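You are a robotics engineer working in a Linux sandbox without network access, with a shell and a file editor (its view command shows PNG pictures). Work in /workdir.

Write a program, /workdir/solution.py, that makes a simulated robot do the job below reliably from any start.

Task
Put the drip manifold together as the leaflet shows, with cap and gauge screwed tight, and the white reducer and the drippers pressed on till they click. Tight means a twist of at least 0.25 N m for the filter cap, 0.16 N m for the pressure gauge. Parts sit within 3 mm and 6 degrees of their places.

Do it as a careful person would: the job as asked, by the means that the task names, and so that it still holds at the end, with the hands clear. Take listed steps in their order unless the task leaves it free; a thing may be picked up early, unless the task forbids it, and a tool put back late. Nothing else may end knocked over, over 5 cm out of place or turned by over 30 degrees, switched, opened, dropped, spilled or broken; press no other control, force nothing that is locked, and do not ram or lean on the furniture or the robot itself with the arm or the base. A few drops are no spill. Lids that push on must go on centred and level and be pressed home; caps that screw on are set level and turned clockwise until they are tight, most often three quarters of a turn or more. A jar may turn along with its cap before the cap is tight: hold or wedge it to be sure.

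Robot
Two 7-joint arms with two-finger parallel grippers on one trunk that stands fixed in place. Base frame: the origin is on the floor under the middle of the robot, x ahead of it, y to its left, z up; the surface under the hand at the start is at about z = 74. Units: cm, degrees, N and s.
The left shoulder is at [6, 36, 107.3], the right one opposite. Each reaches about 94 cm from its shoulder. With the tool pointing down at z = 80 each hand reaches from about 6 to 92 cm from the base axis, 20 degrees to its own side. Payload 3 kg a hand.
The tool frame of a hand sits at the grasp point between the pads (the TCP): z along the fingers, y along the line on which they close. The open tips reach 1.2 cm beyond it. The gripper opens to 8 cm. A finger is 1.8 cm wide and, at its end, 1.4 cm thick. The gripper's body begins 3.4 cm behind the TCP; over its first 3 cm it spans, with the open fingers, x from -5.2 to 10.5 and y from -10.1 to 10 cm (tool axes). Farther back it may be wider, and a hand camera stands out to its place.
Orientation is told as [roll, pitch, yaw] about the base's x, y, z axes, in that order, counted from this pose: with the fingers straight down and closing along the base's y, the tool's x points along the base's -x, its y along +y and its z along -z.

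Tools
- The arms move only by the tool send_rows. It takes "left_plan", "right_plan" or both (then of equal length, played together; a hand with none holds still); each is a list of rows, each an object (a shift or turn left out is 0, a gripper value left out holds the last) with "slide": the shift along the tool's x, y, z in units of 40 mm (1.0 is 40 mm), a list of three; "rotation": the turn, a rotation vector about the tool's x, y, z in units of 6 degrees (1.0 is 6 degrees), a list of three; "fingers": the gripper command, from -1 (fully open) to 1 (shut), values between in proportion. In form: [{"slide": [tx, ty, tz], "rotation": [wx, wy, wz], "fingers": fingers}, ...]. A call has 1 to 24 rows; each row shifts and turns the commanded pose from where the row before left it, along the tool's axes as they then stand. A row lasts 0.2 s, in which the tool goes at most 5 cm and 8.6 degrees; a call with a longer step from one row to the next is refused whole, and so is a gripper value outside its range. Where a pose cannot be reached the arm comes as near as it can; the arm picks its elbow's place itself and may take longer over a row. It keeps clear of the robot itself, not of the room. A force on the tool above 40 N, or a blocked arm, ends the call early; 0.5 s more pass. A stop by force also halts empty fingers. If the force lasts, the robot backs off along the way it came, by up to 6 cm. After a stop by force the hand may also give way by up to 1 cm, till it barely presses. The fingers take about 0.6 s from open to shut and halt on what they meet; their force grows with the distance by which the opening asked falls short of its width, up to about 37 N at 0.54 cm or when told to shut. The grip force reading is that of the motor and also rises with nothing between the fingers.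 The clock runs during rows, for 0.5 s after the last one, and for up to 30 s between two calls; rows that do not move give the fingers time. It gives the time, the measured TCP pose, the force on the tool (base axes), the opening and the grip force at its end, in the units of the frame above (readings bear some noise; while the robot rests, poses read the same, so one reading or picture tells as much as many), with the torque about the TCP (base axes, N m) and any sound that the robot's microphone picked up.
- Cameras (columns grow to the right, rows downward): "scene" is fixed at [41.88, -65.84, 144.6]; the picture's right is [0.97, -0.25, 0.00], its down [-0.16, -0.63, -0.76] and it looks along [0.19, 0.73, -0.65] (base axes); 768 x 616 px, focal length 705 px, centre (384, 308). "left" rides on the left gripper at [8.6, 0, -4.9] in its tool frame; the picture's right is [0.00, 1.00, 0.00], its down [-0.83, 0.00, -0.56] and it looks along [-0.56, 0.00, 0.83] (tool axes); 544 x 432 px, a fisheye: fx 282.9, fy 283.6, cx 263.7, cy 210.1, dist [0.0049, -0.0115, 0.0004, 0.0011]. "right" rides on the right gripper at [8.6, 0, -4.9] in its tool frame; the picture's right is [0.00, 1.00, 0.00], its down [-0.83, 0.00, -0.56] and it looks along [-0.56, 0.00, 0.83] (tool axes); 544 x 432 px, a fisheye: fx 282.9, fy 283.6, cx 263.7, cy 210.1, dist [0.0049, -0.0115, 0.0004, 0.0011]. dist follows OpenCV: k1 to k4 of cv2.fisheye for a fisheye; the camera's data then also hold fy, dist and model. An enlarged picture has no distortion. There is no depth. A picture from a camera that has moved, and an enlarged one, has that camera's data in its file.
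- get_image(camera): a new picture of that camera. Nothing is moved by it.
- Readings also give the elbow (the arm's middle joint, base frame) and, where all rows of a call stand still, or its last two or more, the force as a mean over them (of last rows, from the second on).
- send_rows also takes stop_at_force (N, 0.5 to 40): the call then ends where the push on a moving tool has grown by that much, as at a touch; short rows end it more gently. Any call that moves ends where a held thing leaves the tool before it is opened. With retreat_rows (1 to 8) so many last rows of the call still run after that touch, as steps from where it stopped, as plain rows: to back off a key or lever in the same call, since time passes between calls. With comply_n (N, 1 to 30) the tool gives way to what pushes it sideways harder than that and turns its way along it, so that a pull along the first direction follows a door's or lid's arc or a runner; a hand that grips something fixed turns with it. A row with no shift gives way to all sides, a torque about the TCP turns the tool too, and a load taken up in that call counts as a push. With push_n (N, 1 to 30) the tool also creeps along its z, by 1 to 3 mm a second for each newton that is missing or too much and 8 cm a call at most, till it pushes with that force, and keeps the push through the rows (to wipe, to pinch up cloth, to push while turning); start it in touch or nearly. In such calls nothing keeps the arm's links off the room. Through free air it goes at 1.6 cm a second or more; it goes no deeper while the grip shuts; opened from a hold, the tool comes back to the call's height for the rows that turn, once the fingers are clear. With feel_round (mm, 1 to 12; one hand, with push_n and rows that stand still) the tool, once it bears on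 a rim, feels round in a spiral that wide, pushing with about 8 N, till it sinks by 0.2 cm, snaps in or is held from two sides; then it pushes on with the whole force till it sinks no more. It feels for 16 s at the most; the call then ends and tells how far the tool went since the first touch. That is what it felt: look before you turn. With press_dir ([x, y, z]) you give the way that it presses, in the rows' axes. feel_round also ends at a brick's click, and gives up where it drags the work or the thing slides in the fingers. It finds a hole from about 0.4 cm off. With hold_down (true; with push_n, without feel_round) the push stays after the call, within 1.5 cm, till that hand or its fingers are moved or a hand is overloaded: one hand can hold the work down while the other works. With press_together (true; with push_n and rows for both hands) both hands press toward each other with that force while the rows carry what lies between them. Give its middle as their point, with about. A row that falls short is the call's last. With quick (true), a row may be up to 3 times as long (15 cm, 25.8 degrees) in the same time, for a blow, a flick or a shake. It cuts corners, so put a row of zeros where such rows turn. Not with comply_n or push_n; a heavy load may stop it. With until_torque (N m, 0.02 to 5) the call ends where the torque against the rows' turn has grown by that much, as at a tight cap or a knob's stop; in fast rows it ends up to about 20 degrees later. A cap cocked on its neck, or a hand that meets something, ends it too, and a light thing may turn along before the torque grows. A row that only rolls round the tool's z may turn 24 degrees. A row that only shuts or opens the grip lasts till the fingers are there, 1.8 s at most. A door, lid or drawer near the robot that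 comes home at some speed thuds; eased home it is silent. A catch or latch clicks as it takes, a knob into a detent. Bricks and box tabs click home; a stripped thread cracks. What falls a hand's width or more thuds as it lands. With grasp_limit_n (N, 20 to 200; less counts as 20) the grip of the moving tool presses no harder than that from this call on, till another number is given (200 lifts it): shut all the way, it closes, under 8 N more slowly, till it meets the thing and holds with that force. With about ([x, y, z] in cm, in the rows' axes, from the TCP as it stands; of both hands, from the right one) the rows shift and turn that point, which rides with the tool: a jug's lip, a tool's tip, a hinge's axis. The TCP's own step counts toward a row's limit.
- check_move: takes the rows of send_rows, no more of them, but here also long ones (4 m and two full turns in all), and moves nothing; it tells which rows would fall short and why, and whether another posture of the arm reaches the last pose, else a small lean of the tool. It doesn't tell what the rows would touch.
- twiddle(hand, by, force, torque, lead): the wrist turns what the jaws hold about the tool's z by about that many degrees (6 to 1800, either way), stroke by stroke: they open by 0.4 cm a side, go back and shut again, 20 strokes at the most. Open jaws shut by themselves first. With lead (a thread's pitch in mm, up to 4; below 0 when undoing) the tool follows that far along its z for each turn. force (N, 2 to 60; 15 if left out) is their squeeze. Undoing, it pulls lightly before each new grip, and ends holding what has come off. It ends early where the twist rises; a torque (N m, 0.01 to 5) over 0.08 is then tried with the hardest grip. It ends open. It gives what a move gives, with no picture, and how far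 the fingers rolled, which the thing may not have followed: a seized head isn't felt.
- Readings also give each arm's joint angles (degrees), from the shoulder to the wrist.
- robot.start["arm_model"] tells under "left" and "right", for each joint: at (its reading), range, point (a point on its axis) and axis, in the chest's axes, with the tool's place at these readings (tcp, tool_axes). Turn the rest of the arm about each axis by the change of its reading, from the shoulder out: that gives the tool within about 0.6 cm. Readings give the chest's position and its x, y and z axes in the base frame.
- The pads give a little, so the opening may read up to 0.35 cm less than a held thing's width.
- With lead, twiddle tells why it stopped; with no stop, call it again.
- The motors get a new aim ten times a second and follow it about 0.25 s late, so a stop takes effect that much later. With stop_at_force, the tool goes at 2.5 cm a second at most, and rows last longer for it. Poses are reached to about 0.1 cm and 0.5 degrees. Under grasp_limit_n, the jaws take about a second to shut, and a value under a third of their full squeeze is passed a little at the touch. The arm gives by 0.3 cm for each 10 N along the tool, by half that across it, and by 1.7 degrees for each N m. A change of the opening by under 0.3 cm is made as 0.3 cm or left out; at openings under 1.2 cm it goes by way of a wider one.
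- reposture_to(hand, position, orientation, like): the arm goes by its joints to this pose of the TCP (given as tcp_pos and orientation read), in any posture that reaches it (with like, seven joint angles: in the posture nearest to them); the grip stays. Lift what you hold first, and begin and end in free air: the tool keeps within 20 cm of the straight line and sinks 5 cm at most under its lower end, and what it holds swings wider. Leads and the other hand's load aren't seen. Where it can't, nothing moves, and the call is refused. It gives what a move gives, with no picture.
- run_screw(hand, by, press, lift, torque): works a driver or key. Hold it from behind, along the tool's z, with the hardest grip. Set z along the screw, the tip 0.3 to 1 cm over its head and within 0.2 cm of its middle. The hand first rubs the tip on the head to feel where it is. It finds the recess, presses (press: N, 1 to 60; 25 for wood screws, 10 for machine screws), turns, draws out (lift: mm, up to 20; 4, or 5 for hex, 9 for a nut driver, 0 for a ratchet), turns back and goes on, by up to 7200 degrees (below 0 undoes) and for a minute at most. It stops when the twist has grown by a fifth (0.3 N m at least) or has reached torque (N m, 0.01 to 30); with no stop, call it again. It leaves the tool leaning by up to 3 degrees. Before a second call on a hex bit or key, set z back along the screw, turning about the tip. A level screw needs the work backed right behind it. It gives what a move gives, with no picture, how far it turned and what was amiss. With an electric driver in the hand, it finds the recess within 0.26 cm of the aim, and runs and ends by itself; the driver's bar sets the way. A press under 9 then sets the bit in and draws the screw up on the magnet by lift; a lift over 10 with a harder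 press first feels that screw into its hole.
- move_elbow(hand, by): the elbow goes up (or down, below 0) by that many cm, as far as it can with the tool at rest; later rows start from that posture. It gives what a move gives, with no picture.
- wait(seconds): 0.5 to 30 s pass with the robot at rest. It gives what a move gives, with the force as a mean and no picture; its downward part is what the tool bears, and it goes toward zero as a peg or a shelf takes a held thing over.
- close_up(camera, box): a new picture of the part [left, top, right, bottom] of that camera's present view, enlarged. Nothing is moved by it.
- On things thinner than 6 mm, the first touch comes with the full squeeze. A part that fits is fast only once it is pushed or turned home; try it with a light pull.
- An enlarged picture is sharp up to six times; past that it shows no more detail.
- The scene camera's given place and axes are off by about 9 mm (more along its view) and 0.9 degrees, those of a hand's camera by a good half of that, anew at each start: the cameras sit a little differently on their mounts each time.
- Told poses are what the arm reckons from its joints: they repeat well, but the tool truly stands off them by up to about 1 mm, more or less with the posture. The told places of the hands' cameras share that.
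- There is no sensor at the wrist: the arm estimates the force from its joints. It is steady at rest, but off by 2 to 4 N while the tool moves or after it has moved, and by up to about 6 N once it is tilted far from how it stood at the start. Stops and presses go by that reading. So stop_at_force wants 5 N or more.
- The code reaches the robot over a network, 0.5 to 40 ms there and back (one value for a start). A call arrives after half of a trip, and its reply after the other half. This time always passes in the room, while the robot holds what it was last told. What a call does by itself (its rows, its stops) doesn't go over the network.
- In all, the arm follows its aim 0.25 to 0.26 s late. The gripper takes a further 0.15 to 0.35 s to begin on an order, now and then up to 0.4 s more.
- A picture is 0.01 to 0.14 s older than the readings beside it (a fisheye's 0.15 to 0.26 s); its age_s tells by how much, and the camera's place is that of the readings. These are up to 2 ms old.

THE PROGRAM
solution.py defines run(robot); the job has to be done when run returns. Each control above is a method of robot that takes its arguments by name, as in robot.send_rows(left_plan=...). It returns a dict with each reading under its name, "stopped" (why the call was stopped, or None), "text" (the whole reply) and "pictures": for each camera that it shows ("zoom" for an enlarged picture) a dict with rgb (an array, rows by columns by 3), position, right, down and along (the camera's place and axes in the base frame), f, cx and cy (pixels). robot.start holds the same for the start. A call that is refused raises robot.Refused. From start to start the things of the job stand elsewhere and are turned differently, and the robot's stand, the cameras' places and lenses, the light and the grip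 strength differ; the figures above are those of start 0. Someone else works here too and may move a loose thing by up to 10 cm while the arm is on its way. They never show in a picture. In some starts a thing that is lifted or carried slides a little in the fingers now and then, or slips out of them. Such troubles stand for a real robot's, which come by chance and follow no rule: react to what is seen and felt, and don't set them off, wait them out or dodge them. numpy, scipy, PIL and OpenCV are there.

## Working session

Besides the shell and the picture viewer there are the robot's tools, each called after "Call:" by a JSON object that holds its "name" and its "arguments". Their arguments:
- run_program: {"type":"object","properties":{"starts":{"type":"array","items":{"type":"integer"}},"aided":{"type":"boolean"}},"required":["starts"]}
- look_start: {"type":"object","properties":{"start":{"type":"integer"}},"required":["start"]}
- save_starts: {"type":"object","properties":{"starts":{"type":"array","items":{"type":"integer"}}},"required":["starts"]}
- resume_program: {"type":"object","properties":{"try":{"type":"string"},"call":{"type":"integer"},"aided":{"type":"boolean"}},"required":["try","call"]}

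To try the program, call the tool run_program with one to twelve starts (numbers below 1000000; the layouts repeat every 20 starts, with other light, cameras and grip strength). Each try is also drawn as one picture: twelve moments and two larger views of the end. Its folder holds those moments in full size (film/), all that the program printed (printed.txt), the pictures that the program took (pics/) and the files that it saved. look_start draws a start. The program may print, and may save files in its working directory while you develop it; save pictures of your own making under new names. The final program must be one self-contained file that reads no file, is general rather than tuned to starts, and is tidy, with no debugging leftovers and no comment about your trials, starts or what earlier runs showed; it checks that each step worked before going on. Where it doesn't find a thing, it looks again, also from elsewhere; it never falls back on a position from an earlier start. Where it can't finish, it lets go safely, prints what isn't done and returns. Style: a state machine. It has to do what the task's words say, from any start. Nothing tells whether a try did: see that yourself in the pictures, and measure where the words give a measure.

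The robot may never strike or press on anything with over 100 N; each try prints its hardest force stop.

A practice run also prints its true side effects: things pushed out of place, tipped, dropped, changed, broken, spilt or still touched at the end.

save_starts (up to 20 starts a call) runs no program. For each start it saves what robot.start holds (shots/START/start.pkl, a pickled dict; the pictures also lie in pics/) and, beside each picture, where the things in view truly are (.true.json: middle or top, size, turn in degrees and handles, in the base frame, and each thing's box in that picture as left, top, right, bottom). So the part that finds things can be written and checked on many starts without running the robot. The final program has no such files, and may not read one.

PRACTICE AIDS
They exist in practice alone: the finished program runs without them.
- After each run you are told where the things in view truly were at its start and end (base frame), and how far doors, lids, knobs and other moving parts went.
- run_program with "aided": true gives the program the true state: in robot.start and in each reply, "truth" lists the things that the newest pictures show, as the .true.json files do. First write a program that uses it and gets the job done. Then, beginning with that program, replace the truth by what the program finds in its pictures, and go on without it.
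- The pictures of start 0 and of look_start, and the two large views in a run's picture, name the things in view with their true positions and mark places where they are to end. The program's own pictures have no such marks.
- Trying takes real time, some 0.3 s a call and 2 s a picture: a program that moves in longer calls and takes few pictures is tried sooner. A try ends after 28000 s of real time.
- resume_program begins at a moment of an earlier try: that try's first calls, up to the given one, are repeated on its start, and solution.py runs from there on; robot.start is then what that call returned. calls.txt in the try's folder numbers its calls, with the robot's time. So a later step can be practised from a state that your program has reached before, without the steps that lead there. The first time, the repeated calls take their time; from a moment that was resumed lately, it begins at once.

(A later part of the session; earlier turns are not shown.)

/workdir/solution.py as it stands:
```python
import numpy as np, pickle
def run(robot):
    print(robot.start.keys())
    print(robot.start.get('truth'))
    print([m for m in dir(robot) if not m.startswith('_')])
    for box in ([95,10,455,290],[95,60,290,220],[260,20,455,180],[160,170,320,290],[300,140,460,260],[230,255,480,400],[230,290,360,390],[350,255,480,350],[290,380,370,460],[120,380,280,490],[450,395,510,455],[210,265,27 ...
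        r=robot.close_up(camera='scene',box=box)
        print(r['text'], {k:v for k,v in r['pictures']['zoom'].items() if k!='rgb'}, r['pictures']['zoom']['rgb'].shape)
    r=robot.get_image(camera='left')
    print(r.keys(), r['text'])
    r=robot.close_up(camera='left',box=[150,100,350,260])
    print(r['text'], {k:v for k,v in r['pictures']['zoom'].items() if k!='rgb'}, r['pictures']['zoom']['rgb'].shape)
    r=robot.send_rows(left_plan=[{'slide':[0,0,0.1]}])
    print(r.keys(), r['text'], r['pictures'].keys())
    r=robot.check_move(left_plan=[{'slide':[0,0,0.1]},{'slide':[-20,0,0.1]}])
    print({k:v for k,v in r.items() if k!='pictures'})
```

```bash
cd /workdir; ls runs/002_start1 runs/002_start1/*/; cat runs/002_start1/calls.txt; cut -c1-600 runs/002_start1/printed.txt | head -60
```

```text
runs/002_start1:
calls.txt
film
film.png
pics
printed.txt
solution.py

runs/002_start1/film/:
00_0s.png
01_0s.png
02_0s.png
03_0s.png
04_0s.png
05_0s.png
06_1s.png
07_1s.png
08_1s.png
09_1s.png
10_1s.png
11_1s.png

runs/002_start1/pics/:
000_left.json
000_left.png
000_right.json
000_right.png
000_scene.json
000_scene.png
001_zoom.json
001_zoom.png
002_zoom.json
002_zoom.png
003_zoom.json
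003_zoom.png
004_zoom.json
004_zoom.png
005_zoom.json
005_zoom.png
006_zoom.json
006_zoom.png
007_zoom.json
007_zoom.png
008_zoom.json
008_zoom.png
009_zoom.json
009_zoom.png
010_zoom.json
010_zoom.png
011_zoom.json
011_zoom.png
012_zoom.json
012_zoom.png
013_left.json
013_left.png
014_zoom.json
014_zoom.png
1 0.1 s close_up
2 0.1 s close_up
3 0.1 s close_up
4 0.2 s close_up
5 0.2 s close_up
6 0.2 s close_up
7 0.3 s close_up
8 0.3 s close_up
9 0.3 s close_up
10 0.4 s close_up
11 0.4 s close_up
12 0.5 s close_up
13 0.5 s get_image
14 0.5 s close_up
15 1.3 s send_rows
16 1.3 s check_move
dict_keys(['stopped', 'text', 'time', 'left_tcp_pos', 'left_orientation', 'left_force', 'left_moment', 'left_grip_width', 'left_gripper_force', 'left_joint angles', 'left_elbow', 'right_tcp_pos', 'right_orientation', 'right_force', 'right_moment', 'right_grip_width', 'right_gripper_force', 'right_joint angles', 'right_elbow', 'chest position', 'chest axes', 'truth', 'pictures', 'arm_model'])
[{'name': 'mesh filter', 'centre': [78.6, 23.2, 77.0], 'size': [2.7, 2.7, 6.0], 'yaw': 140.0, 'tilt': 0, 'foot_top_z': [74.0, 80.0]}, {'name': 'rubber seal', 'centre': [58.0, 37.2, 76.2], 'size': [5.0, 5.0, 0.5], 'yaw': -90.0, 'tilt': 0, 'foot_top_z': [76.0, 76.5]}, {'name': 'filter cap', 'centre': [67.4, 40.5, 75.9], 'size': [5.0, 5.0, 3.9], 'yaw': 146.0, 'tilt': 0, 'foot_top_z': [74.0, 77.9]}, {'name': 'pressure gauge', 'centre': [50.0, -1.5, 75.6], 'size': [4.2, 4.2, 3.2], 'yaw': 36.0, 'tilt': 0, 'foot_top_z': [74.0, 77.2]}, {'name': 'pressure reducer', 'centre': [55.8, 18.5, 75.5], 'size':
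['Refused', 'start']
2.13 times; it has an f, cx and cy of its own {'position': array([ 39.19,  16.06, 182.42]), 'right': array([-0.3188, -0.9478,  0.    ]), 'down': array([-0.9075,  0.3053, -0.2884]), 'along': array([ 0.2734, -0.0919, -0.9575]), 'f': 1661.3, 'cx': 616.5, 'cy': 645.1, 'age_s': 0.068} (616, 768, 3)
3.85 times; it has an f, cx and cy of its own {'position': array([ 39.19,  16.06, 182.42]), 'right': array([-0.3188, -0.9478,  0.    ]), 'down': array([-0.9075,  0.3053, -0.2884]), 'along': array([ 0.2734, -0.0919, -0.9575]), 'f': 2998.1, 'cx': 1121.3, 'cy': 954.8, 'age_s': 0.064} (616, 768, 3)
3.85 times; it has an f, cx and cy of its own {'position': array([ 39.19,  16.06, 182.42]), 'right': array([-0.3188, -0.9478,  0.    ]), 'down': array([-0.9075,  0.3053, -0.2884]), 'along': array([ 0.2734, -0.0919, -0.9575]), 'f': 2998.1, 'cx': 486.0, 'cy': 1108.8, 'age_s': 0.071} (616, 768, 3)
4.80 times; it has an f, cx and cy of its own {'position': array([ 39.19,  16.06, 182.42]), 'right': array([-0.3188, -0.9478,  0.    ]), 'down': array([-0.9075,  0.3053, -0.2884]), 'along': array([ 0.2734, -0.0919, -0.9575]), 'f': 3737.8, 'cx': 1075.2, 'cy': 682.4, 'age_s': 0.077} (616, 768, 3)
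4.80 times; it has an f, cx and cy of its own {'position': array([ 39.19,  16.06, 182.42]), 'right': array([-0.3188, -0.9478,  0.    ]), 'down': array([-0.9075,  0.3053, -0.2884]), 'along': array([ 0.2734, -0.0919, -0.9575]), 'f': 3737.8, 'cx': 403.2, 'cy': 826.4, 'age_s': 0.074} (616, 768, 3)
3.07 times; it has an f, cx and cy of its own {'position': array([ 39.19,  16.06, 182.42]), 'right': array([-0.3188, -0.9478,  0.    ]), 'down': array([-0.9075,  0.3053, -0.2884]), 'along': array([ 0.2734, -0.0919, -0.9575]), 'f': 2392.2, 'cx': 473.1, 'cy': 248.1, 'age_s': 0.08} (616, 768, 3)
5.91 times; it has an f, cx and cy of its own {'position': array([ 39.19,  16.06, 182.42]), 'right': array([-0.3188, -0.9478,  0.    ]), 'down': array([-0.9075,  0.3053, -0.2884]), 'along': array([ 0.2734, -0.0919, -0.9575]), 'f': 4600.4, 'cx': 909.8, 'cy': 119.0, 'age_s': 0.077} (616, 768, 3)
5.91 times; it has an f, cx and cy of its own {'position': array([ 39.19,  16.06, 182.42]), 'right': array([-0.3188, -0.9478,  0.    ]), 'down': array([-0.9075,  0.3053, -0.2884]), 'along': array([ 0.2734, -0.0919, -0.9575]), 'f': 4600.4, 'cx': 200.9, 'cy': 340.5, 'age_s': 0.084} (616, 768, 3)
7.70 times; it has an f, cx and cy of its own {'position': array([ 39.19,  16.06, 182.42]), 'right': array([-0.3188, -0.9478,  0.    ]), 'down': array([-0.9075,  0.3053, -0.2884]), 'along': array([ 0.2734, -0.0919, -0.9575]), 'f': 5996.1, 'cx': 799.8, 'cy': -554.4, 'age_s': 0.09} (616, 768, 3)
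4.80 times; it has an f, cx and cy of its own {'position': array([ 39.19,  16.06, 182.42]), 'right': array([-0.3188, -0.9478,  0.    ]), 'down': array([-0.9075,  0.3053, -0.2884]), 'along': array([ 0.2734, -0.0919, -0.9575]), 'f': 3737.8, 'cx': 1267.2, 'cy': -301.6, 'age_s': 0.097} (616, 768, 3)
10.27 times; it has an f, cx and cy of its own {'position': array([ 39.19,  16.06, 182.42]), 'right': array([-0.3188, -0.9478,  0.    ]), 'down': array([-0.9075,  0.3053, -0.2884]), 'along': array([ 0.2734, -0.0919, -0.9575]), 'f': 7994.8, 'cx': -601.6, 'cy': -893.2, 'age_s': 0.093} (616, 768, 3)
12.32 times; it has an f, cx and cy of its own {'position': array([ 39.19,  16.06, 182.42]), 'right': array([-0.3188, -0.9478,  0.    ]), 'down': array([-0.9075,  0.3053, -0.2884]), 'along': array([ 0.2734, -0.0919, -0.9575]), 'f': 9593.8, 'cx': 2158.1, 'cy': 529.8, 'age_s': 0.067} (616, 768, 3)
dict_keys(['stopped', 'text', 'taken', 'truth', 'pictures']) taken
2.46 times; it has an f, cx and cy of its own {'position': array([ 35.84,  28.81, 115.96]), 'right': array([1.e-03, 1.e+00, 9.e-04]), 'down': array([ 0.8276, -0.0013,  0.5612]), 'along': array([ 5.612e-01,  2.000e-04, -8.276e-01]), 'f': 695.7, 'cx': 312.7, 'cy': 357.5, 'age_s': 0.197} (544, 544, 3)
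dict_keys(['stopped', 'text', 'time', 'left_tcp_pos', 'left_orientation', 'left_force', 'left_moment', 'left_grip_width', 'left_gripper_force', 'left_joint angles', 'left_elbow', 'right_tcp_pos', 'right_orientation', 'right_force', 'right_moment', 'right_grip_width', 'right_gripper_force', 'right_joint angles', 'right_elbow', "left joints allow a turn about the tool's z of", 'chest position', 'chest axes', 'truth', 'pictures']) time: 1.3
left_tcp_pos: [44.45, 28.78, 110.71]
left_orientation: [0.0, 0.0, 0.0]
left_force: [0.2, 0.0, 0.6]
left_moment: [0.04, 0.14, 0.13]
left_grip_width: 7.99
left_gripper_force: 0.1
left_joint angles: [4.6, -29.4, 5.4, 142.3, 2.9, 67.0, 8.1]
left_elbow: [-2.4, 35.89, 138.89]
right_tcp_pos: [65.15, -14.33, 111.54]
right_orientation: [0.0, -0.2, 0.0]
right_force: [0.1, 0.0, 0.1]
right_moment: [-0.01, 0.01, 0.0]
right_grip_width: 7.99
right_gripper_force: 0.1
right_joint angles: [16.4, 12.9, 4.2, 95.2, -1.0, 71.8, 20.8]
right_elbow: [20.3, -31.19, 136.29]
left joints allow a turn about the tool's z of: [270.0, -160.0]
chest position: [-0.01, -0.01, 107.33]
chest axes: [[1.0, 0.0, 0.0], [0.0, 1.0, 0.0], [0.0, 0.0, 1.0]] dict_keys([])
{'stopped': None, 'text': 'left hand would fall short: row 2 (row 2: the arm is stretched; short by 42.0 cm and 0.0 degrees; no clear posture reaches the last pose from here)', 'left hand would fall short': 'row 2 (row 2: the arm is stretched; short by 42.0 cm and 0.0 degrees; no clear posture reaches the last pose from here)', 'truth': [{'name': 'mesh filter', 'centre': [78.6, 23.2, 77.0], 'size': [2.7, 2.7, 6.0], 'yaw': 140.0, 'tilt': 0, 'foot_top_z': [74.0, 80.0]}, {'name': 'rubber seal', 'centre': [58.0, 37.2, 76.2], 'size': [5.0, 5.0, 0.5], 'yaw': -90.0, 'tilt': 0, 'foot_top_z': [76.0, 76
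```

View /workdir/runs/003_start3/pics/000_scene.png

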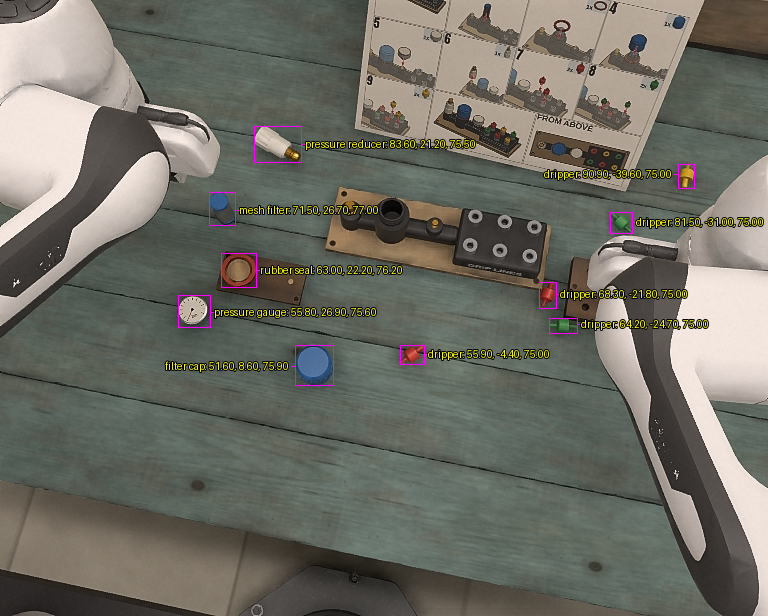

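```bash
cd /workdir; cat > mont.py <<'EOF'
import sys
from PIL import Image
def mont(files,out,cols=2,scale=1.0):
    ims=[Image.open(f).convert('RGB') if isinstance(f,str) else (Image.fromarray(f) if not isinstance(f,Image.Image) else f) for f in files]
    if scale!=1: ims=[i.resize((int(i.width*scale),int(i.height*scale)),Image.LANCZOS) for i in ims]
    w=max(i.width for i in ims);h=max(i.height for i in ims)
    rows=(len(ims)+cols-1)//cols
    m=Image.new('RGB',(w*cols,h*rows))
    for k,i in enumerate(ims): m.paste(i,((k%cols)*w,(k//cols)*h))
    m.save(out)
if __name__=='__main__':
    mont(sys.argv[4:],sys.argv[1],int(sys.argv[2]),float(sys.argv[3]))
EOF
P=runs/002_start1/pics; python3 mont.py v/a.png 2 1 $P/00{2,3,4,5}_zoom.png; python3 mont.py v/b.png 2 1 $P/00{7,8}_zoom.png $P/009_zoom.png $P/010_zoom.png
```

```text
(no output)
```

View /workdir/v/a.png

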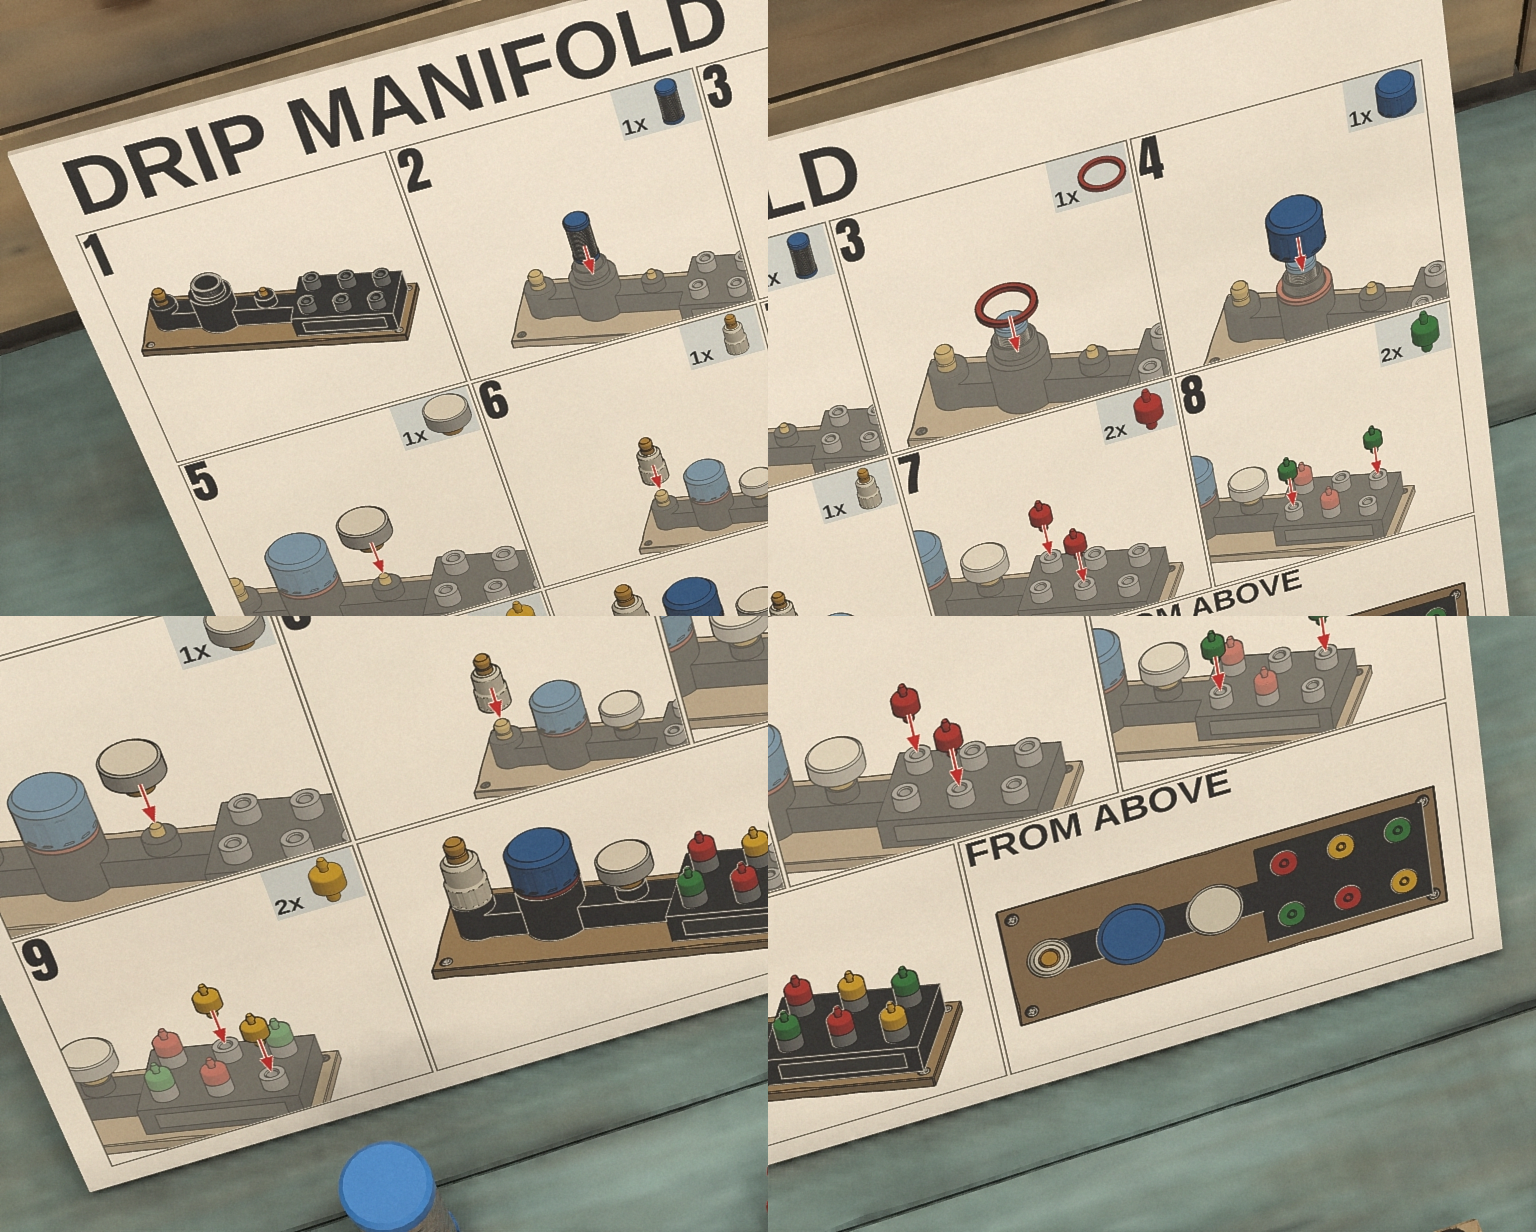

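View /workdir/v/b.png

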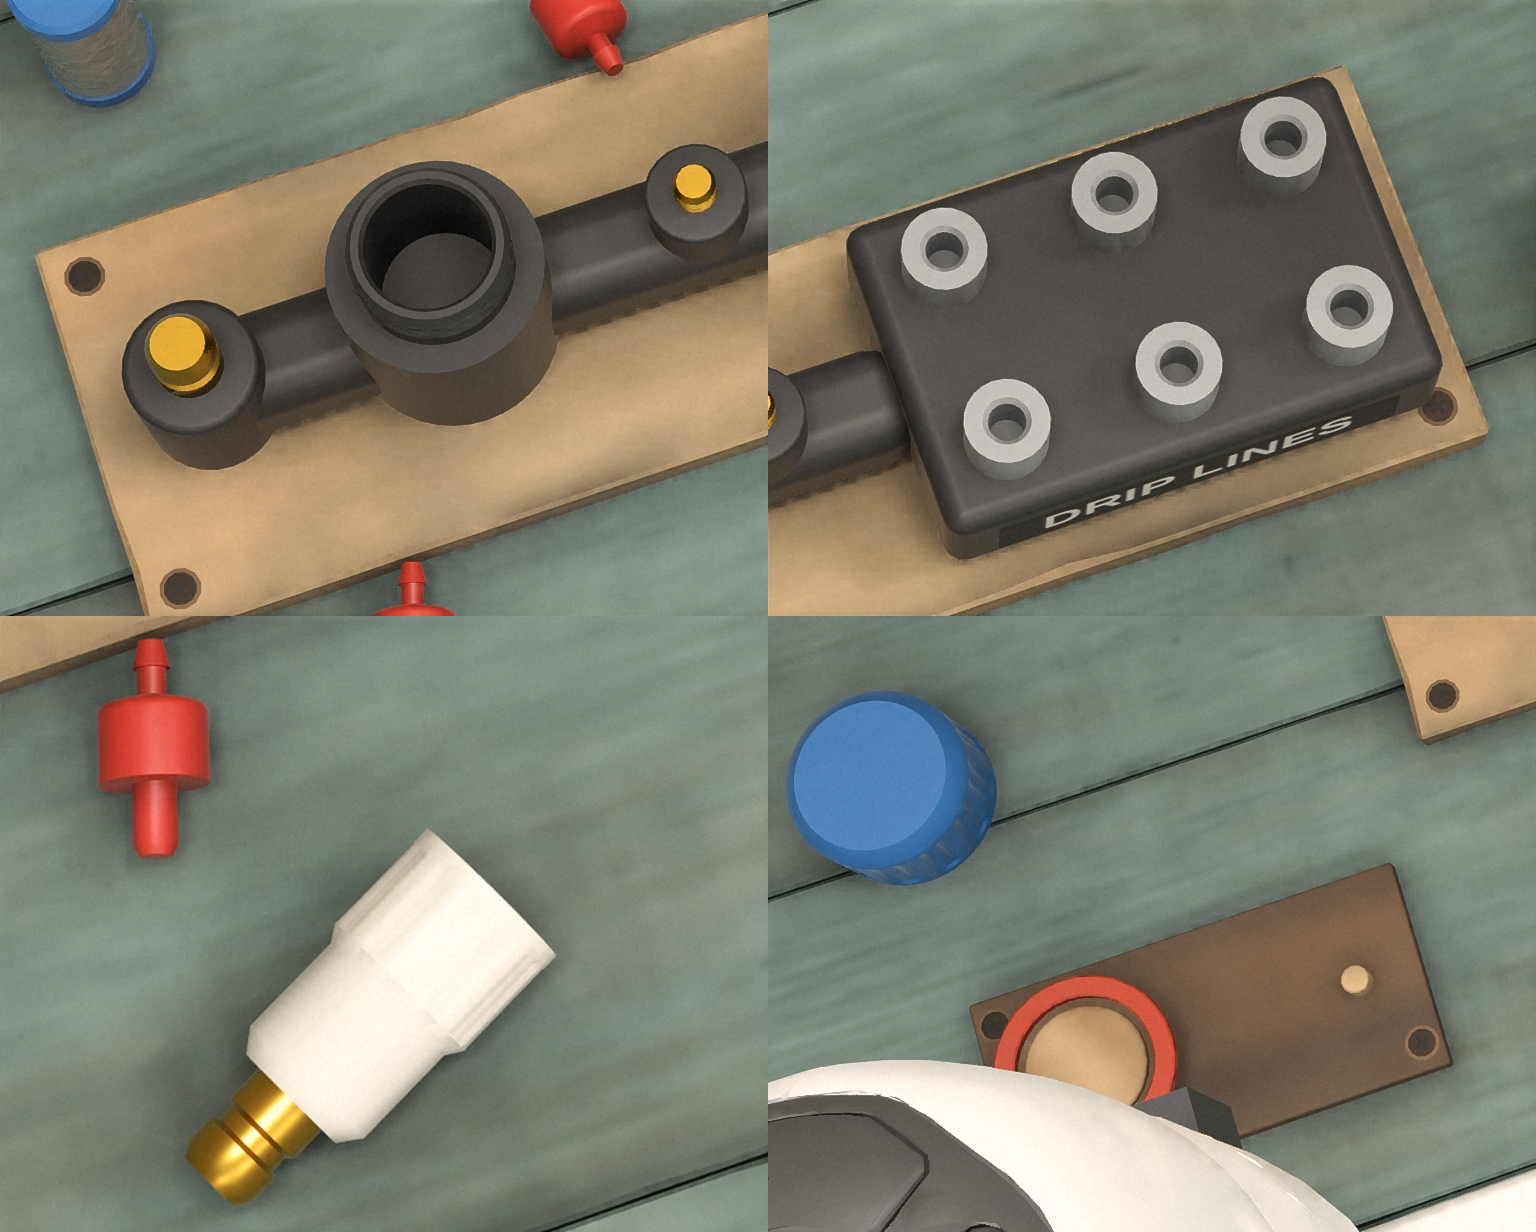

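```bash
cd /workdir
python3 -c "
import pickle,numpy as np
from scipy.spatial.transform import Rotation as Ro
np.set_printoptions(precision=3,suppress=True,linewidth=200)
R0=np.diag([-1.,1,-1])
for s in range(0,20,2):
    st=pickle.load(open(f'shots/{s}/start.pkl','rb'))
    for h in ['left','right']:
        R=Ro.from_euler('xyz',st[h+'_orientation'],degrees=True).as_matrix()@R0
        p=st['pictures'][h]
        print(s,h,R.T@(p['position']-st[h+'_tcp_pos']),R.T@p['along'],R.T@p['right'],p['f'],p.get('fy'),p['cx'],p['cy'],p.get('dist'),p['rgb'].shape)
"
python3 - <<'EOF'
from PIL import Image
import sys
sys.path.insert(0,'/workdir')
from mont import mont
c={0:(598,315),1:(393,197),2:(592,372),3:(580,153),4:(643,372),5:(655,365),6:(255,300),7:(630,420),8:(565,125),9:(315,190),10:(335,305),11:(595,375),12:(525,335),13:(582,240),14:(590,410),15:(530,395),16:(428,285),17:(315,325),18:(535,335),19:(600,280)}
ims=[Image.open(f'/workdir/shots/{s}/pics/000_scene.png').crop((x-60,y-50,x+60,y+50)).resize((300,250),Image.BICUBIC) for s,(x,y) in c.items()]
mont(ims,'/workdir/v/a.png',5)
EOF
```

```text
0 left [ 8.588  0.014 -4.865] [-0.561 -0.002  0.828] [-0.001  1.     0.002] 282.9 283.6 263.7 210.1 [ 0.005 -0.011  0.     0.001] (432, 544, 3)
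0 right [ 8.62  0.09 -4.93] [-0.56  -0.002  0.828] [-0.     1.     0.002] 282.9 283.6 263.7 210.1 [ 0.005 -0.011  0.     0.001] (432, 544, 3)
2 left [ 8.58  0.   -4.84] [-0.561  0.     0.828] [-0.002  1.    -0.001] 282.9 283.6 263.7 210.1 [ 0.005 -0.011  0.     0.001] (432, 544, 3)
2 right [ 8.679 -0.045 -4.915] [-0.563 -0.001  0.827] [-0.002  1.    -0.   ] 282.9 283.6 263.7 210.1 [ 0.005 -0.011  0.     0.001] (432, 544, 3)
4 left [ 8.58  -0.015 -4.83 ] [-0.564 -0.     0.826] [-0.001  1.    -0.001] 282.9 283.6 263.7 210.1 [ 0.005 -0.011  0.     0.001] (432, 544, 3)
4 right [ 8.64 -0.11 -4.94] [-0.563  0.     0.826] [ 0.     1.    -0.001] 282.9 283.6 263.7 210.1 [ 0.005 -0.011  0.     0.001] (432, 544, 3)
6 left [ 8.59  -0.052 -4.84 ] [-0.562 -0.002  0.827] [-0.     1.     0.002] 282.9 283.6 263.7 210.1 [ 0.005 -0.011  0.     0.001] (432, 544, 3)
6 right [ 8.56 -0.08 -4.96] [-0.563 -0.001  0.826] [-0.     1.     0.001] 282.9 283.6 263.7 210.1 [ 0.005 -0.011  0.     0.001] (432, 544, 3)
8 left [ 8.608 -0.03  -4.855] [-0.562 -0.     0.827] [-0.  1.  0.] 282.9 283.6 263.7 210.1 [ 0.005 -0.011  0.     0.001] (432, 544, 3)
8 right [ 8.55 -0.07 -4.98] [-0.563 -0.001  0.827] [-0.001  1.     0.001] 282.9 283.6 263.7 210.1 [ 0.005 -0.011  0.     0.001] (432, 544, 3)
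10 left [ 8.398  0.005 -4.575] [-0.562 -0.002  0.827] [-0.001  1.     0.001] 282.9 283.6 263.7 210.1 [ 0.005 -0.011  0.     0.001] (432, 544, 3)
10 right [ 8.57  0.09 -4.92] [-0.562 -0.001  0.827] [0.    1.    0.001] 282.9 283.6 263.7 210.1 [ 0.005 -0.011  0.     0.001] (432, 544, 3)
12 left [ 8.518 -0.005 -4.695] [-0.563 -0.     0.826] [0.    1.    0.001] 282.9 283.6 263.7 210.1 [ 0.005 -0.011  0.     0.001] (432, 544, 3)
12 right [ 8.68  0.   -4.93] [-0.563  0.     0.826] [ 0.001  1.    -0.   ] 282.9 283.6 263.7 210.1 [ 0.005 -0.011  0.     0.001] (432, 544, 3)
14 left [ 8.6   0.   -4.83] [-0.563  0.001  0.827] [0.001 1.    0.   ] 282.9 283.6 263.7 210.1 [ 0.005 -0.011  0.     0.001] (432, 544, 3)
14 right [ 8.69 -0.03 -4.93] [-0.562  0.     0.827] [0.001 1.    0.001] 282.9 283.6 263.7 210.1 [ 0.005 -0.011  0.     0.001] (432, 544, 3)
16 left [ 8.59  0.01 -4.85] [-0.562 -0.001  0.827] [-0.     1.     0.001] 282.9 283.6 263.7 210.1 [ 0.005 -0.011  0.     0.001] (432, 544, 3)
16 right [ 8.532 -0.024 -4.895] [-0.562 -0.     0.827] [0. 1. 0.] 282.9 283.6 263.7 210.1 [ 0.005 -0.011  0.     0.001] (432, 544, 3)
18 left [ 8.61   0.055 -4.86 ] [-0.561 -0.002  0.828] [-0.002  1.     0.001] 282.9 283.6 263.7 210.1 [ 0.005 -0.011  0.     0.001] (432, 544, 3)
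18 right [ 8.67  0.07 -4.93] [-0.562 -0.001  0.827] [-0.001  1.     0.   ] 282.9 283.6 263.7 210.1 [ 0.005 -0.011  0.     0.001] (432, 544, 3)
```

View /workdir/v/a.png

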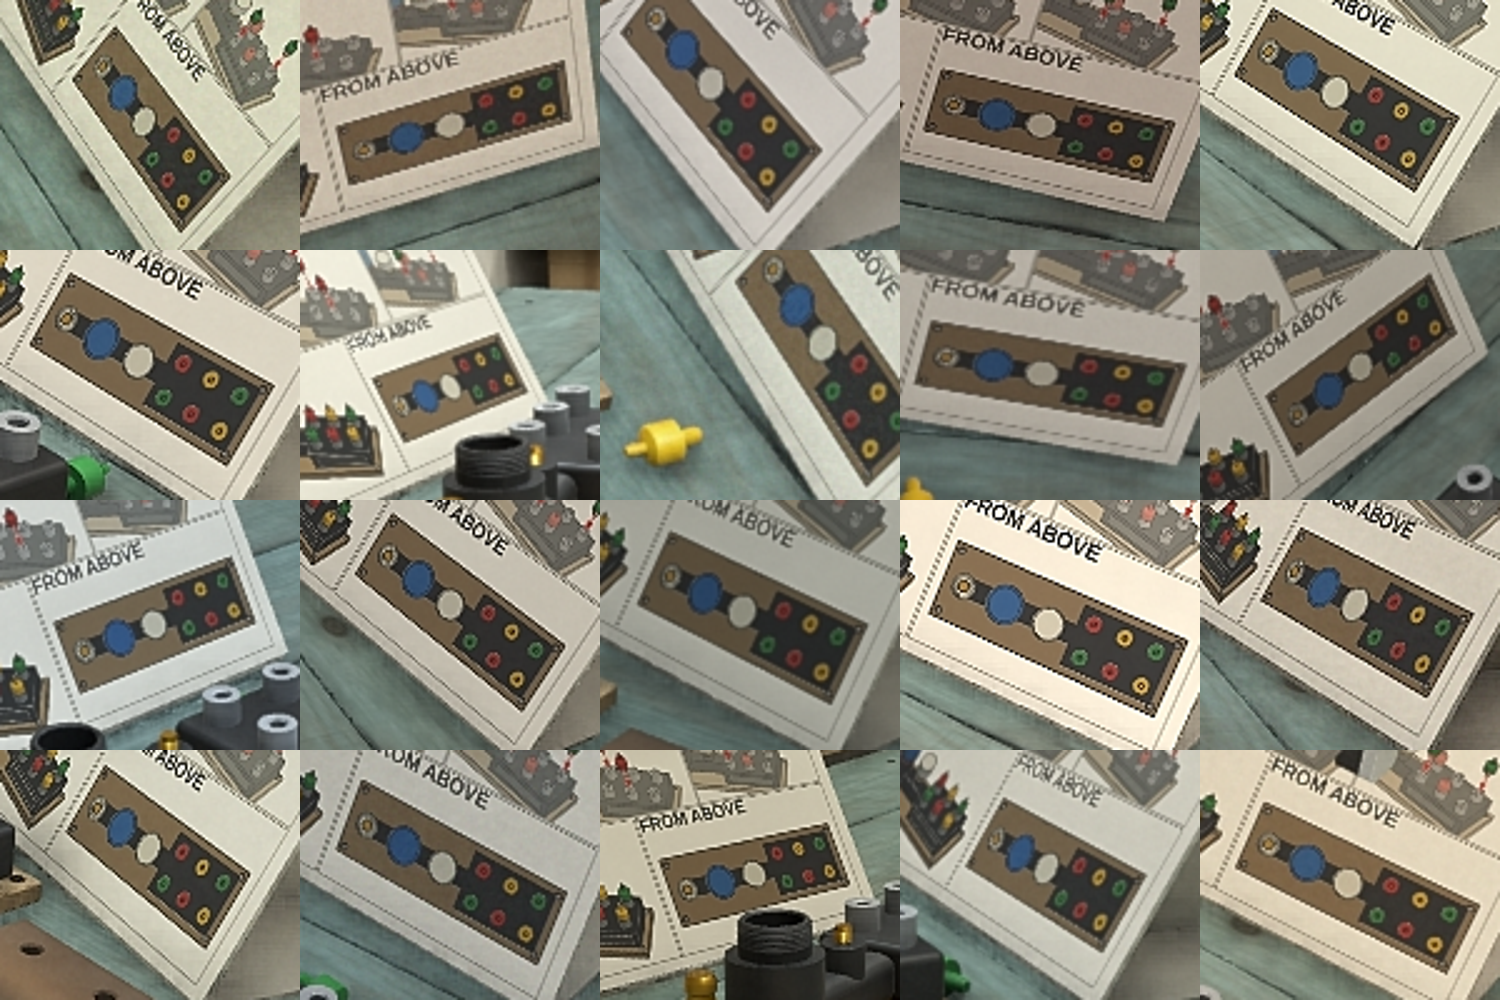

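```bash
mkdir -p /workdir/src /workdir/exp; cd /workdir; cat > src/base0.py <<'EOF'
import math, pickle, time
import numpy as np, cv2
from scipy.spatial.transform import Rotation as Rot
np.set_printoptions(precision=3, suppress=True, linewidth=200)
DOWN = np.diag([-1.0, 1.0, -1.0])
def rot(axis, deg):
    a = np.asarray(axis, float)
    return Rot.from_rotvec(a / np.linalg.norm(a) * math.radians(deg)).as_matrix()
def aim(yaw=0.0, tilt=0.0, roll=0.0):
    """tilt>0 raises the camera"""
    return rot([0, 0, 1], yaw) @ DOWN @ rot([0, 1, 0], tilt) @ rot([1, 0, 0], roll)
class Bot:
    def __init__(s, robot):
        s.robot = robot; s.r = dict(robot.start); s.shots = []
    def pose(s, h):
        return np.array(s.r[h + '_tcp_pos']), Rot.from_euler('xyz', s.r[h + '_orientation'], degrees=True).as_matrix() @ DOWN
    def call(s, name, **k):
        r = getattr(s.robot, name)(**k)
        if 'left_tcp_pos' in r: s.r = r
        return r
    def rows(s, h, p1, R1, step=4.0, turn=7.0, n=None):
        p0, R0 = s.pose(h)
        p1 = p0 if p1 is None else np.array(p1, float); R1 = R0 if R1 is None else R1
        w = Rot.from_matrix(R0.T @ R1).as_rotvec()
        n = n or max(1, math.ceil(np.linalg.norm(p1 - p0) / step), math.ceil(np.degrees(np.linalg.norm(w)) / turn))
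        out = []
        for i in range(n):
            R = R0 @ Rot.from_rotvec(w * i / n).as_matrix()
            out.append({'slide': (R.T @ (p1 - p0) / n / 4).tolist(), 'rotation': (np.degrees(w) / n / 6).tolist()})
        return out
    def go(s, h, p=None, R=None, step=4.0, turn=7.0, fingers=None, **k):
        rows = s.rows(h, p, R, step, turn)
        if fingers is not None: rows[0]['fingers'] = fingers
        for i in range(0, len(rows), 24):
            r = s.call('send_rows', **{h + '_plan': rows[i:i + 24]}, **k)
            if r['stopped']: break
        return r
    def grip(s, h, w, **k):
        return s.call('send_rows', **{h + '_plan': [{'fingers': 1 - w / 4.0}]}, **k)
    def snap(s, cam, box=None, tag=''):
        r = s.robot.get_image(camera=cam) if box is None else s.robot.close_up(camera=cam, box=[float(b) for b in box])
        p = dict(r['pictures'][cam if box is None else 'zoom'])
        p.update(cam=cam, tag=tag, poses={h: s.pose(h) for h in ('left', 'right')}, widths={h: s.r[h + '_grip_width'] for h in ('left', 'right')}, truth=r.get('truth'))
        s.shots.append(p)
        return p
    def say(s, h, tag=''):
        r = s.r
        print(tag, 't', r['time'], r[h + '_tcp_pos'], r[h + '_orientation'], 'F', r[h + '_force'], 'M', r[h + '_moment'], 'w', r[h + '_grip_width'], r[h + '_gripper_force'], 'q', r[h + '_joint angles'], 'stop', r['stopped'])
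    def dump(s):
        pickle.dump(s.shots, open('shots.pkl', 'wb'))
def project(p, X):
    X = np.atleast_2d(X) - p['position']
    c = X @ np.array([p['right'], p['down'], p['along']]).T
    if p.get('model') == 'fisheye':
        r = np.hypot(c[:, 0], c[:, 1]) + 1e-12; th = np.arctan2(r, c[:, 2]); k = p['dist']
        d = th * (1 + k[0] * th**2 + k[1] * th**4 + k[2] * th**6 + k[3] * th**8) / r
        return np.c_[p['cx'] + p['f'] * d * c[:, 0], p['cy'] + p['fy'] * d * c[:, 1]]
    return np.c_[p['cx'] + p['f'] * c[:, 0] / c[:, 2], p['cy'] + p['f'] * c[:, 1] / c[:, 2]]
def zoom_on(b, cam, X, rad, tag=''):
    p = dict(b.robot.start['pictures'][cam])
    if cam != 'scene':
        t, R = b.pose(cam)
        p.update(position=t + R @ [8.6, 0, -4.9], right=R[:, 1], down=R @ [-0.827, 0, -0.562], along=R @ [-0.562, 0, 0.827])
    u, v = project(p, np.array(X, float))[0]
    h = p['f'] * rad / np.linalg.norm(np.array(X) - p['position'])
    H, W = p['rgb'].shape[:2]
    return b.snap(cam, [max(0, u - h), max(0, v - h), min(W, u + h), min(H, v + h)], tag)
EOF
cat > exp/e1.py <<'EOF'
def run(robot):
    b = Bot(robot); t0=time.time()
    T = {}
    for t in robot.start['truth']: T.setdefault(t['name'], []).append(t)
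    for h in ('left','right'):
        zoom_on(b,'scene',b.pose(h)[0]+[0,0,6],16,'hand')
    b.go('right',[50,-40,105],aim(0)); b.say('right')
    for i,(p,yaw,tilt) in enumerate([([62,25,100],0,15),([62,0,100],0,15),([66,12,92],0,0),([68,12,92],60,0),([68,12,92],-60,0),([66,0,90],0,0),([68,0,90],70,0),([68,0,90],-70,0),([66,0,92],0,25),([66,0,90],0,-15)]):
        b.go('left',p,aim(yaw,tilt)); b.say('left',str((p,yaw,tilt)))
        q=b.snap('left',tag='full')
        t,R=b.pose('left'); print('   off',R.T@(q['position']-t),R.T@q['along'])
        b.call('wait',seconds=0.5); b.say('left','   wait')
        q=zoom_on(b,'left',[71,p[1],78],10,'zoom')
        print('   off',R.T@(q['position']-t),R.T@q['along'], time.time()-t0)
    b.grip('left',0); b.say('left'); b.snap('left',[164,232,364,432],'fing')
    b.grip('left',3); b.say('left'); b.snap('left',[164,232,364,432],'fing')
    b.dump()
EOF
cat src/base0.py exp/e1.py > solution.py
```

```text
(no output)
```

Call:
{"name": "run_program", "arguments": {"starts": [14], "aided": true}}

```text
start 14: the program ran to its end; ended at 41 s after 47 calls; force stops 0; side effects: none; picture: runs/004_start14/film.png
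truly, at the start (base frame, cm): mesh filter middle [64.8, 10.0, 77.0], turned 174.0 degrees; rubber seal middle [63.0, 37.2, 76.2], turned -90.0 degrees; filter cap middle [88.8, 44.9, 75.9], turned -175.0 degrees; pressure gauge middle [64.1, 1.0, 75.6], turned -175.0 degrees; pressure reducer middle [48.4, 28.2, 75.5], turned -34.0 degrees; dripper middle [57.6, 18.0, 75.0], turned 118.0 degrees; dripper middle [58.3, 25.3, 75.0], turned -92.0 degrees; dripper middle [55.9, -19.3, 75.0], turned -94.0 degrees; dripper middle [53.8, 10.9, 75.0], turned 12.0 degrees; dripper middle [60.9, -17.3, 75.0], turned -167.0 degrees; dripper middle [89.1, -20.7, 75.0], turned -97.0 degrees
truly, at the end (base frame, cm): mesh filter middle [64.8, 10.0, 77.0], turned 174.0 degrees; rubber seal middle [63.0, 37.2, 76.2], turned -90.0 degrees; filter cap middle [88.8, 44.9, 75.9], turned -175.0 degrees; pressure gauge middle [64.1, 1.0, 75.6], turned -175.0 degrees; pressure reducer middle [48.4, 28.2, 75.5], turned -34.0 degrees; dripper middle [57.6, 18.0, 75.0], turned 118.0 degrees; dripper middle [58.3, 25.3, 75.0], turned -92.0 degrees; dripper middle [55.9, -19.3, 75.0], turned -94.0 degrees; dripper middle [53.8, 10.9, 75.0], turned 12.0 degrees; dripper middle [60.9, -17.3, 75.0], turned -167.0 degrees; dripper middle [89.1, -20.7, 75.0], turned -97.0 degrees; leaflet middle [95.3, 13.9, 87.3], turned -78.0 degrees
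.01] w 8.0 0.0 q [24.3, 37.5, 7.9, 90.1, -5.7, 52.9, 34.1] stop None
   off [ 8.617 -0.012 -4.85 ] [-0.563  0.     0.827]
   wait t 21.9 [66.0, -0.01, 90.01] [-0.3, 0.2, -0.3] F [0.3, 1.5, 1.5] M [0.04, 0.08, 0.07] w 8.0 0.1 q [24.3, 37.5, 8.0, 90.2, -5.7, 52.8, 33.8] stop None
   off [ 8.647  0.018 -4.9  ] [-0.563 -0.003  0.826] 28.80233120918274
([68, 0, 90], 70, 0) t 24.6 [67.97, -0.04, 90.02] [-0.3, 0.1, 70.3] F [0.2, 1.6, -0.8] M [-0.32, -0.05, 0.15] w 8.0 0.0 q [34.1, 40.2, -5.0, 85.3, 3.9, 54.4, 98.3] stop None
   off [ 8.591  0.035 -4.845] [-0.562 -0.001  0.827]
   wait t 25.6 [67.97, -0.01, 90.02] [-0.3, 0.1, 70.1] F [0.1, 1.7, -0.9] M [-0.34, -0.09, 0.12] w 8.0 0.1 q [34.1, 40.2, -4.9, 85.3, 3.9, 54.3, 98.1] stop None
   off [ 8.576  0.083 -4.836] [-0.563 -0.003  0.827] 33.70426607131958
([68, 0, 90], -70, 0) t 30.3 [67.94, -0.04, 90.04] [0.1, 0.1, -70.1] F [-1.2, 1.5, 0.0] M [-0.09, -0.25, 0.28] w 8.0 0.1 q [15.2, 42.0, 19.3, 84.5, -15.7, 56.2, -31.4] stop None
   off [ 8.623 -0.021 -4.835] [-0.562  0.     0.827]
   wait t 31.4 [67.96, -0.03, 90.05] [0.1, 0.1, -69.9] F [-1.4, 1.5, 0.3] M [-0.07, -0.26, 0.25] w 8.0 0.0 q [15.2, 42.0, 19.3, 84.5, -15.6, 56.1, -31.3] stop None
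   off [ 8.62  -0.043 -4.845] [-0.563  0.002  0.827] 41.24429678916931
([66, 0, 92], 0, 25) t 34.2 [66.02, -0.01, 91.99] [0.2, 25.0, 0.1] F [0.9, 0.2, -1.1] M [-0.08, 0.26, 0.08] w 8.0 0.0 q [21.8, 55.0, 10.8, 54.6, 3.1, 92.9, 29.4] stop None
   off [ 8.582 -0.023 -4.869] [-0.563 -0.     0.827]
   wait t 35.2 [66.02, 0.01, 91.99] [0.2, 25.0, 0.0] F [0.9, 0.2, -1.0] M [-0.07, 0.24, 0.09] w 8.0 0.0 q [21.8, 55.0, 10.9, 54.6, 3.1, 92.9, 29.3] stop None
   off [ 8.582  0.007 -4.869] [-0.562 -0.001  0.827] 46.93163728713989
([66, 0, 90], 0, -15) t 37.0 [65.96, 0.03, 90.04] [0.1, -14.7, 0.2] F [-0.4, 2.8, 1.0] M [-0.3, -0.12, 0.07] w 8.0 0.1 q [30.9, 32.4, 1.0, 102.2, -15.0, 33.7, 43.5] stop None
   off [ 8.625  0.012 -4.837] [-0.562 -0.     0.827]
   wait t 38.0 [65.96, 0.03, 90.01] [0.1, -14.6, 0.1] F [-0.6, 2.9, 0.7] M [-0.29, -0.13, 0.09] w 8.0 0.1 q [30.9, 32.5, 1.0, 102.1, -15.0, 33.9, 43.5] stop None
   off [ 8.618  0.012 -4.825] [-0.561 -0.     0.828] 51.76866149902344
 t 39.7 [65.96, 0.03, 90.01] [0.1, -14.6, 0.2] F [-0.5, 2.8, 0.7] M [-0.28, -0.15, 0.07] w 0.0 19.4 q [30.9, 32.5, 1.0, 102.1, -15.0, 33.9, 43.5] stop None
 t 40.9 [65.96, 0.03, 90.01] [0.1, -14.6, 0.2] F [-0.4, 2.8, 0.8] M [-0.3, -0.11, 0.07] w 3.0 0.0 q [30.9, 32.5, 1.0, 102.1, -15.0, 33.9, 43.5] stop None
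```

```bash
cd /workdir; ls runs; ls runs/004*
```

```text
002_start1
003_start3
004_start14
calls.txt
film
film.png
pics
printed.txt
shots.pkl
solution.py
```

```bash
cd /workdir; head -30 runs/004_start14/printed.txt | cut -c1-200; python3 - <<'EOF'
import pickle
from mont import mont
S=pickle.load(open('runs/004_start14/shots.pkl','rb'))
mont([S[0]['rgb'],S[1]['rgb']],'v/a.png',2)
mont([S[i]['rgb'] for i in (2,4,6,7,9,13,15,19,23)],'v/b.png',3,0.9)
EOF
```

```text
 t 2.4 [50.01, -40.07, 105.01] [0.1, 0.0, 0.1] F [0.2, 0.9, -2.4] M [0.03, 0.11, -0.05] w 8.0 0.0 q [5.6, -17.1, -10.4, 140.1, -3.6, 56.7, -2.5] stop None
([62, 25, 100], 0, 15) t 3.6 [61.97, 25.05, 100.06] [0.2, 14.9, -0.1] F [-1.5, 1.2, 1.0] M [-0.23, -0.22, 0.02] w 8.0 0.1 q [4.8, 16.3, 6.0, 105.2, 0.9, 73.2, 10.3] stop None
   off [ 8.585  0.005 -4.887] [-0.562 -0.001  0.827]
   wait t 4.7 [61.99, 25.03, 99.97] [0.1, 14.8, -0.2] F [-1.5, 0.8, 1.1] M [-0.16, -0.15, 0.1] w 8.0 0.1 q [4.8, 16.3, 6.0, 105.5, 1.0, 72.9, 10.2] stop None
   off [ 8.569  0.024 -4.746] [-0.564 -0.003  0.826] 7.056013584136963
([62, 0, 100], 0, 15) t 6.6 [62.12, 0.04, 100.05] [0.3, 15.2, 0.6] F [-2.1, 0.9, 1.4] M [-0.03, -0.1, 0.12] w 8.0 0.0 q [20.9, 33.7, 12.8, 79.6, 0.9, 80.3, 32.7] stop None
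   off [ 8.563 -0.001 -4.855] [-0.562 -0.001  0.827]
   wait t 7.6 [62.09, 0.01, 100.07] [0.1, 15.2, 0.4] F [-1.1, 0.5, 2.0] M [-0.03, -0.23, 0.18] w 8.0 0.1 q [20.9, 33.6, 12.8, 79.9, 1.1, 80.1, 32.5] stop None
   off [ 8.607 -0.001 -4.864] [-0.563 -0.004  0.827] 11.248244047164917
([66, 12, 92], 0, 0) t 9.0 [66.09, 11.94, 91.98] [-0.2, 0.2, -0.1] F [-0.4, 1.6, 0.4] M [-0.18, -0.18, 0.08] w 8.0 0.0 q [14.5, 27.1, 7.9, 104.3, -4.4, 49.0, 24.4] stop None
   off [ 8.627  0.038 -4.83 ] [-0.562 -0.001  0.827]
   wait t 10.0 [66.08, 11.93, 91.97] [-0.1, 0.2, -0.1] F [-0.1, 1.7, 0.1] M [-0.2, 0.04, 0.0] w 8.0 0.0 q [14.7, 27.1, 7.9, 104.3, -4.5, 49.1, 24.6] stop None
   off [ 8.617 -0.012 -4.82 ] [-0.563  0.002  0.827] 14.702107906341553
([68, 12, 92], 60, 0) t 12.3 [67.96, 12.05, 91.99] [-0.4, 0.1, 60.0] F [0.2, 1.2, 0.6] M [-0.12, -0.16, -0.03] w 8.0 0.0 q [23.3, 29.4, -2.4, 100.4, 1.7, 49.9, 80.1] stop None
   off [ 8.582  0.016 -4.825] [-0.563  0.     0.827]
   wait t 13.3 [67.96, 12.05, 92.01] [-0.4, 0.0, 59.8] F [0.2, 1.2, 0.6] M [-0.13, -0.16, -0.03] w 8.0 0.1 q [23.2, 29.3, -2.4, 100.4, 1.7, 49.9, 79.9] stop None
   off [ 8.633  0.044 -4.845] [-0.563 -0.002  0.826] 18.749897718429565
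([68, 12, 92], -60, 0) t 17.5 [67.96, 12.0, 92.01] [0.1, 0.3, -59.9] F [0.9, 0.4, -0.2] M [-0.02, 0.05, 0.06] w 8.0 0.0 q [6.1, 30.8, 17.2, 99.6, -11.6, 51.5, -31.6] stop None
   off [ 8.626 -0.034 -4.835] [-0.562  0.001  0.827]
   wait t 18.5 [67.97, 12.01, 92.03] [0.1, 0.3, -59.7] F [0.8, 0.8, 0.3] M [-0.09, 0.04, 0.04] w 8.0 0.1 q [6.1, 30.8, 17.2, 99.6, -11.5, 51.5, -31.4] stop None
   off [ 8.608 -0.021 -4.845] [-0.563  0.003  0.827] 24.888985872268677
([66, 0, 90], 0, 0) t 20.8 [66.02, 0.03, 89.98] [-0.2, 0.2, -0.1] F [0.2, 1.8, 1.5] M [-0.12, 0.12, 0.01] w 8.0 0.0 q [24.3, 37.5, 7.9, 90.1, -5.7, 52.9, 34.1] stop None
   off [ 8.617 -0.012 -4.85 ] [-0.563  0.     0.827]
   wait t 21.9 [66.0, -0.01, 90.01] [-0.3, 0.2, -0.3] F [0.3, 1.5, 1.5] M [0.04, 0.08, 0.07] w 8.0 0.1 q [24.3, 37.5, 8.0, 90.2, -5.7, 52.8, 33.8] stop None
   off [ 8.647  0.018 -4.9  ] [-0.563 -0.003  0.826] 28.80233120918274
([68, 0, 90], 70, 0) t 24.6 [67.97, -0.04, 90.02] [-0.3, 0.1, 70.3] F [0.2, 1.6, -0.8] M [-0.32, -0.05, 0.15] w 8.0 0.0 q [34.1, 40.2, -5.0, 85.3, 3.9, 54.4, 98.3] stop None
   off [ 8.591  0.035 -4.845] [-0.562 -0.001  0.827]
   wait t 25.6 [67.97, -0.01, 90.02] [-0.3, 0.1, 70.1] F [0.1, 1.7, -0.9] M [-0.34, -0.09, 0.12] w 8.0 0.1 q [34.1, 40.2, -4.9, 85.3, 3.9, 54.3, 98.1] stop None
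   off [ 8.576  0.083 -4.836] [-0.563 -0.003  0.827] 33.70426607131958
([68, 0, 90], -70, 0) t 30.3 [67.94, -0.04, 90.04] [0.1, 0.1, -70.1] F [-1.2, 1.5, 0.0] M [-0.09, -0.25, 0.28] w 8.0 0.1 q [15.2, 42.0, 19.3, 84.5, -15.7, 56.2, -31.4] stop None
```

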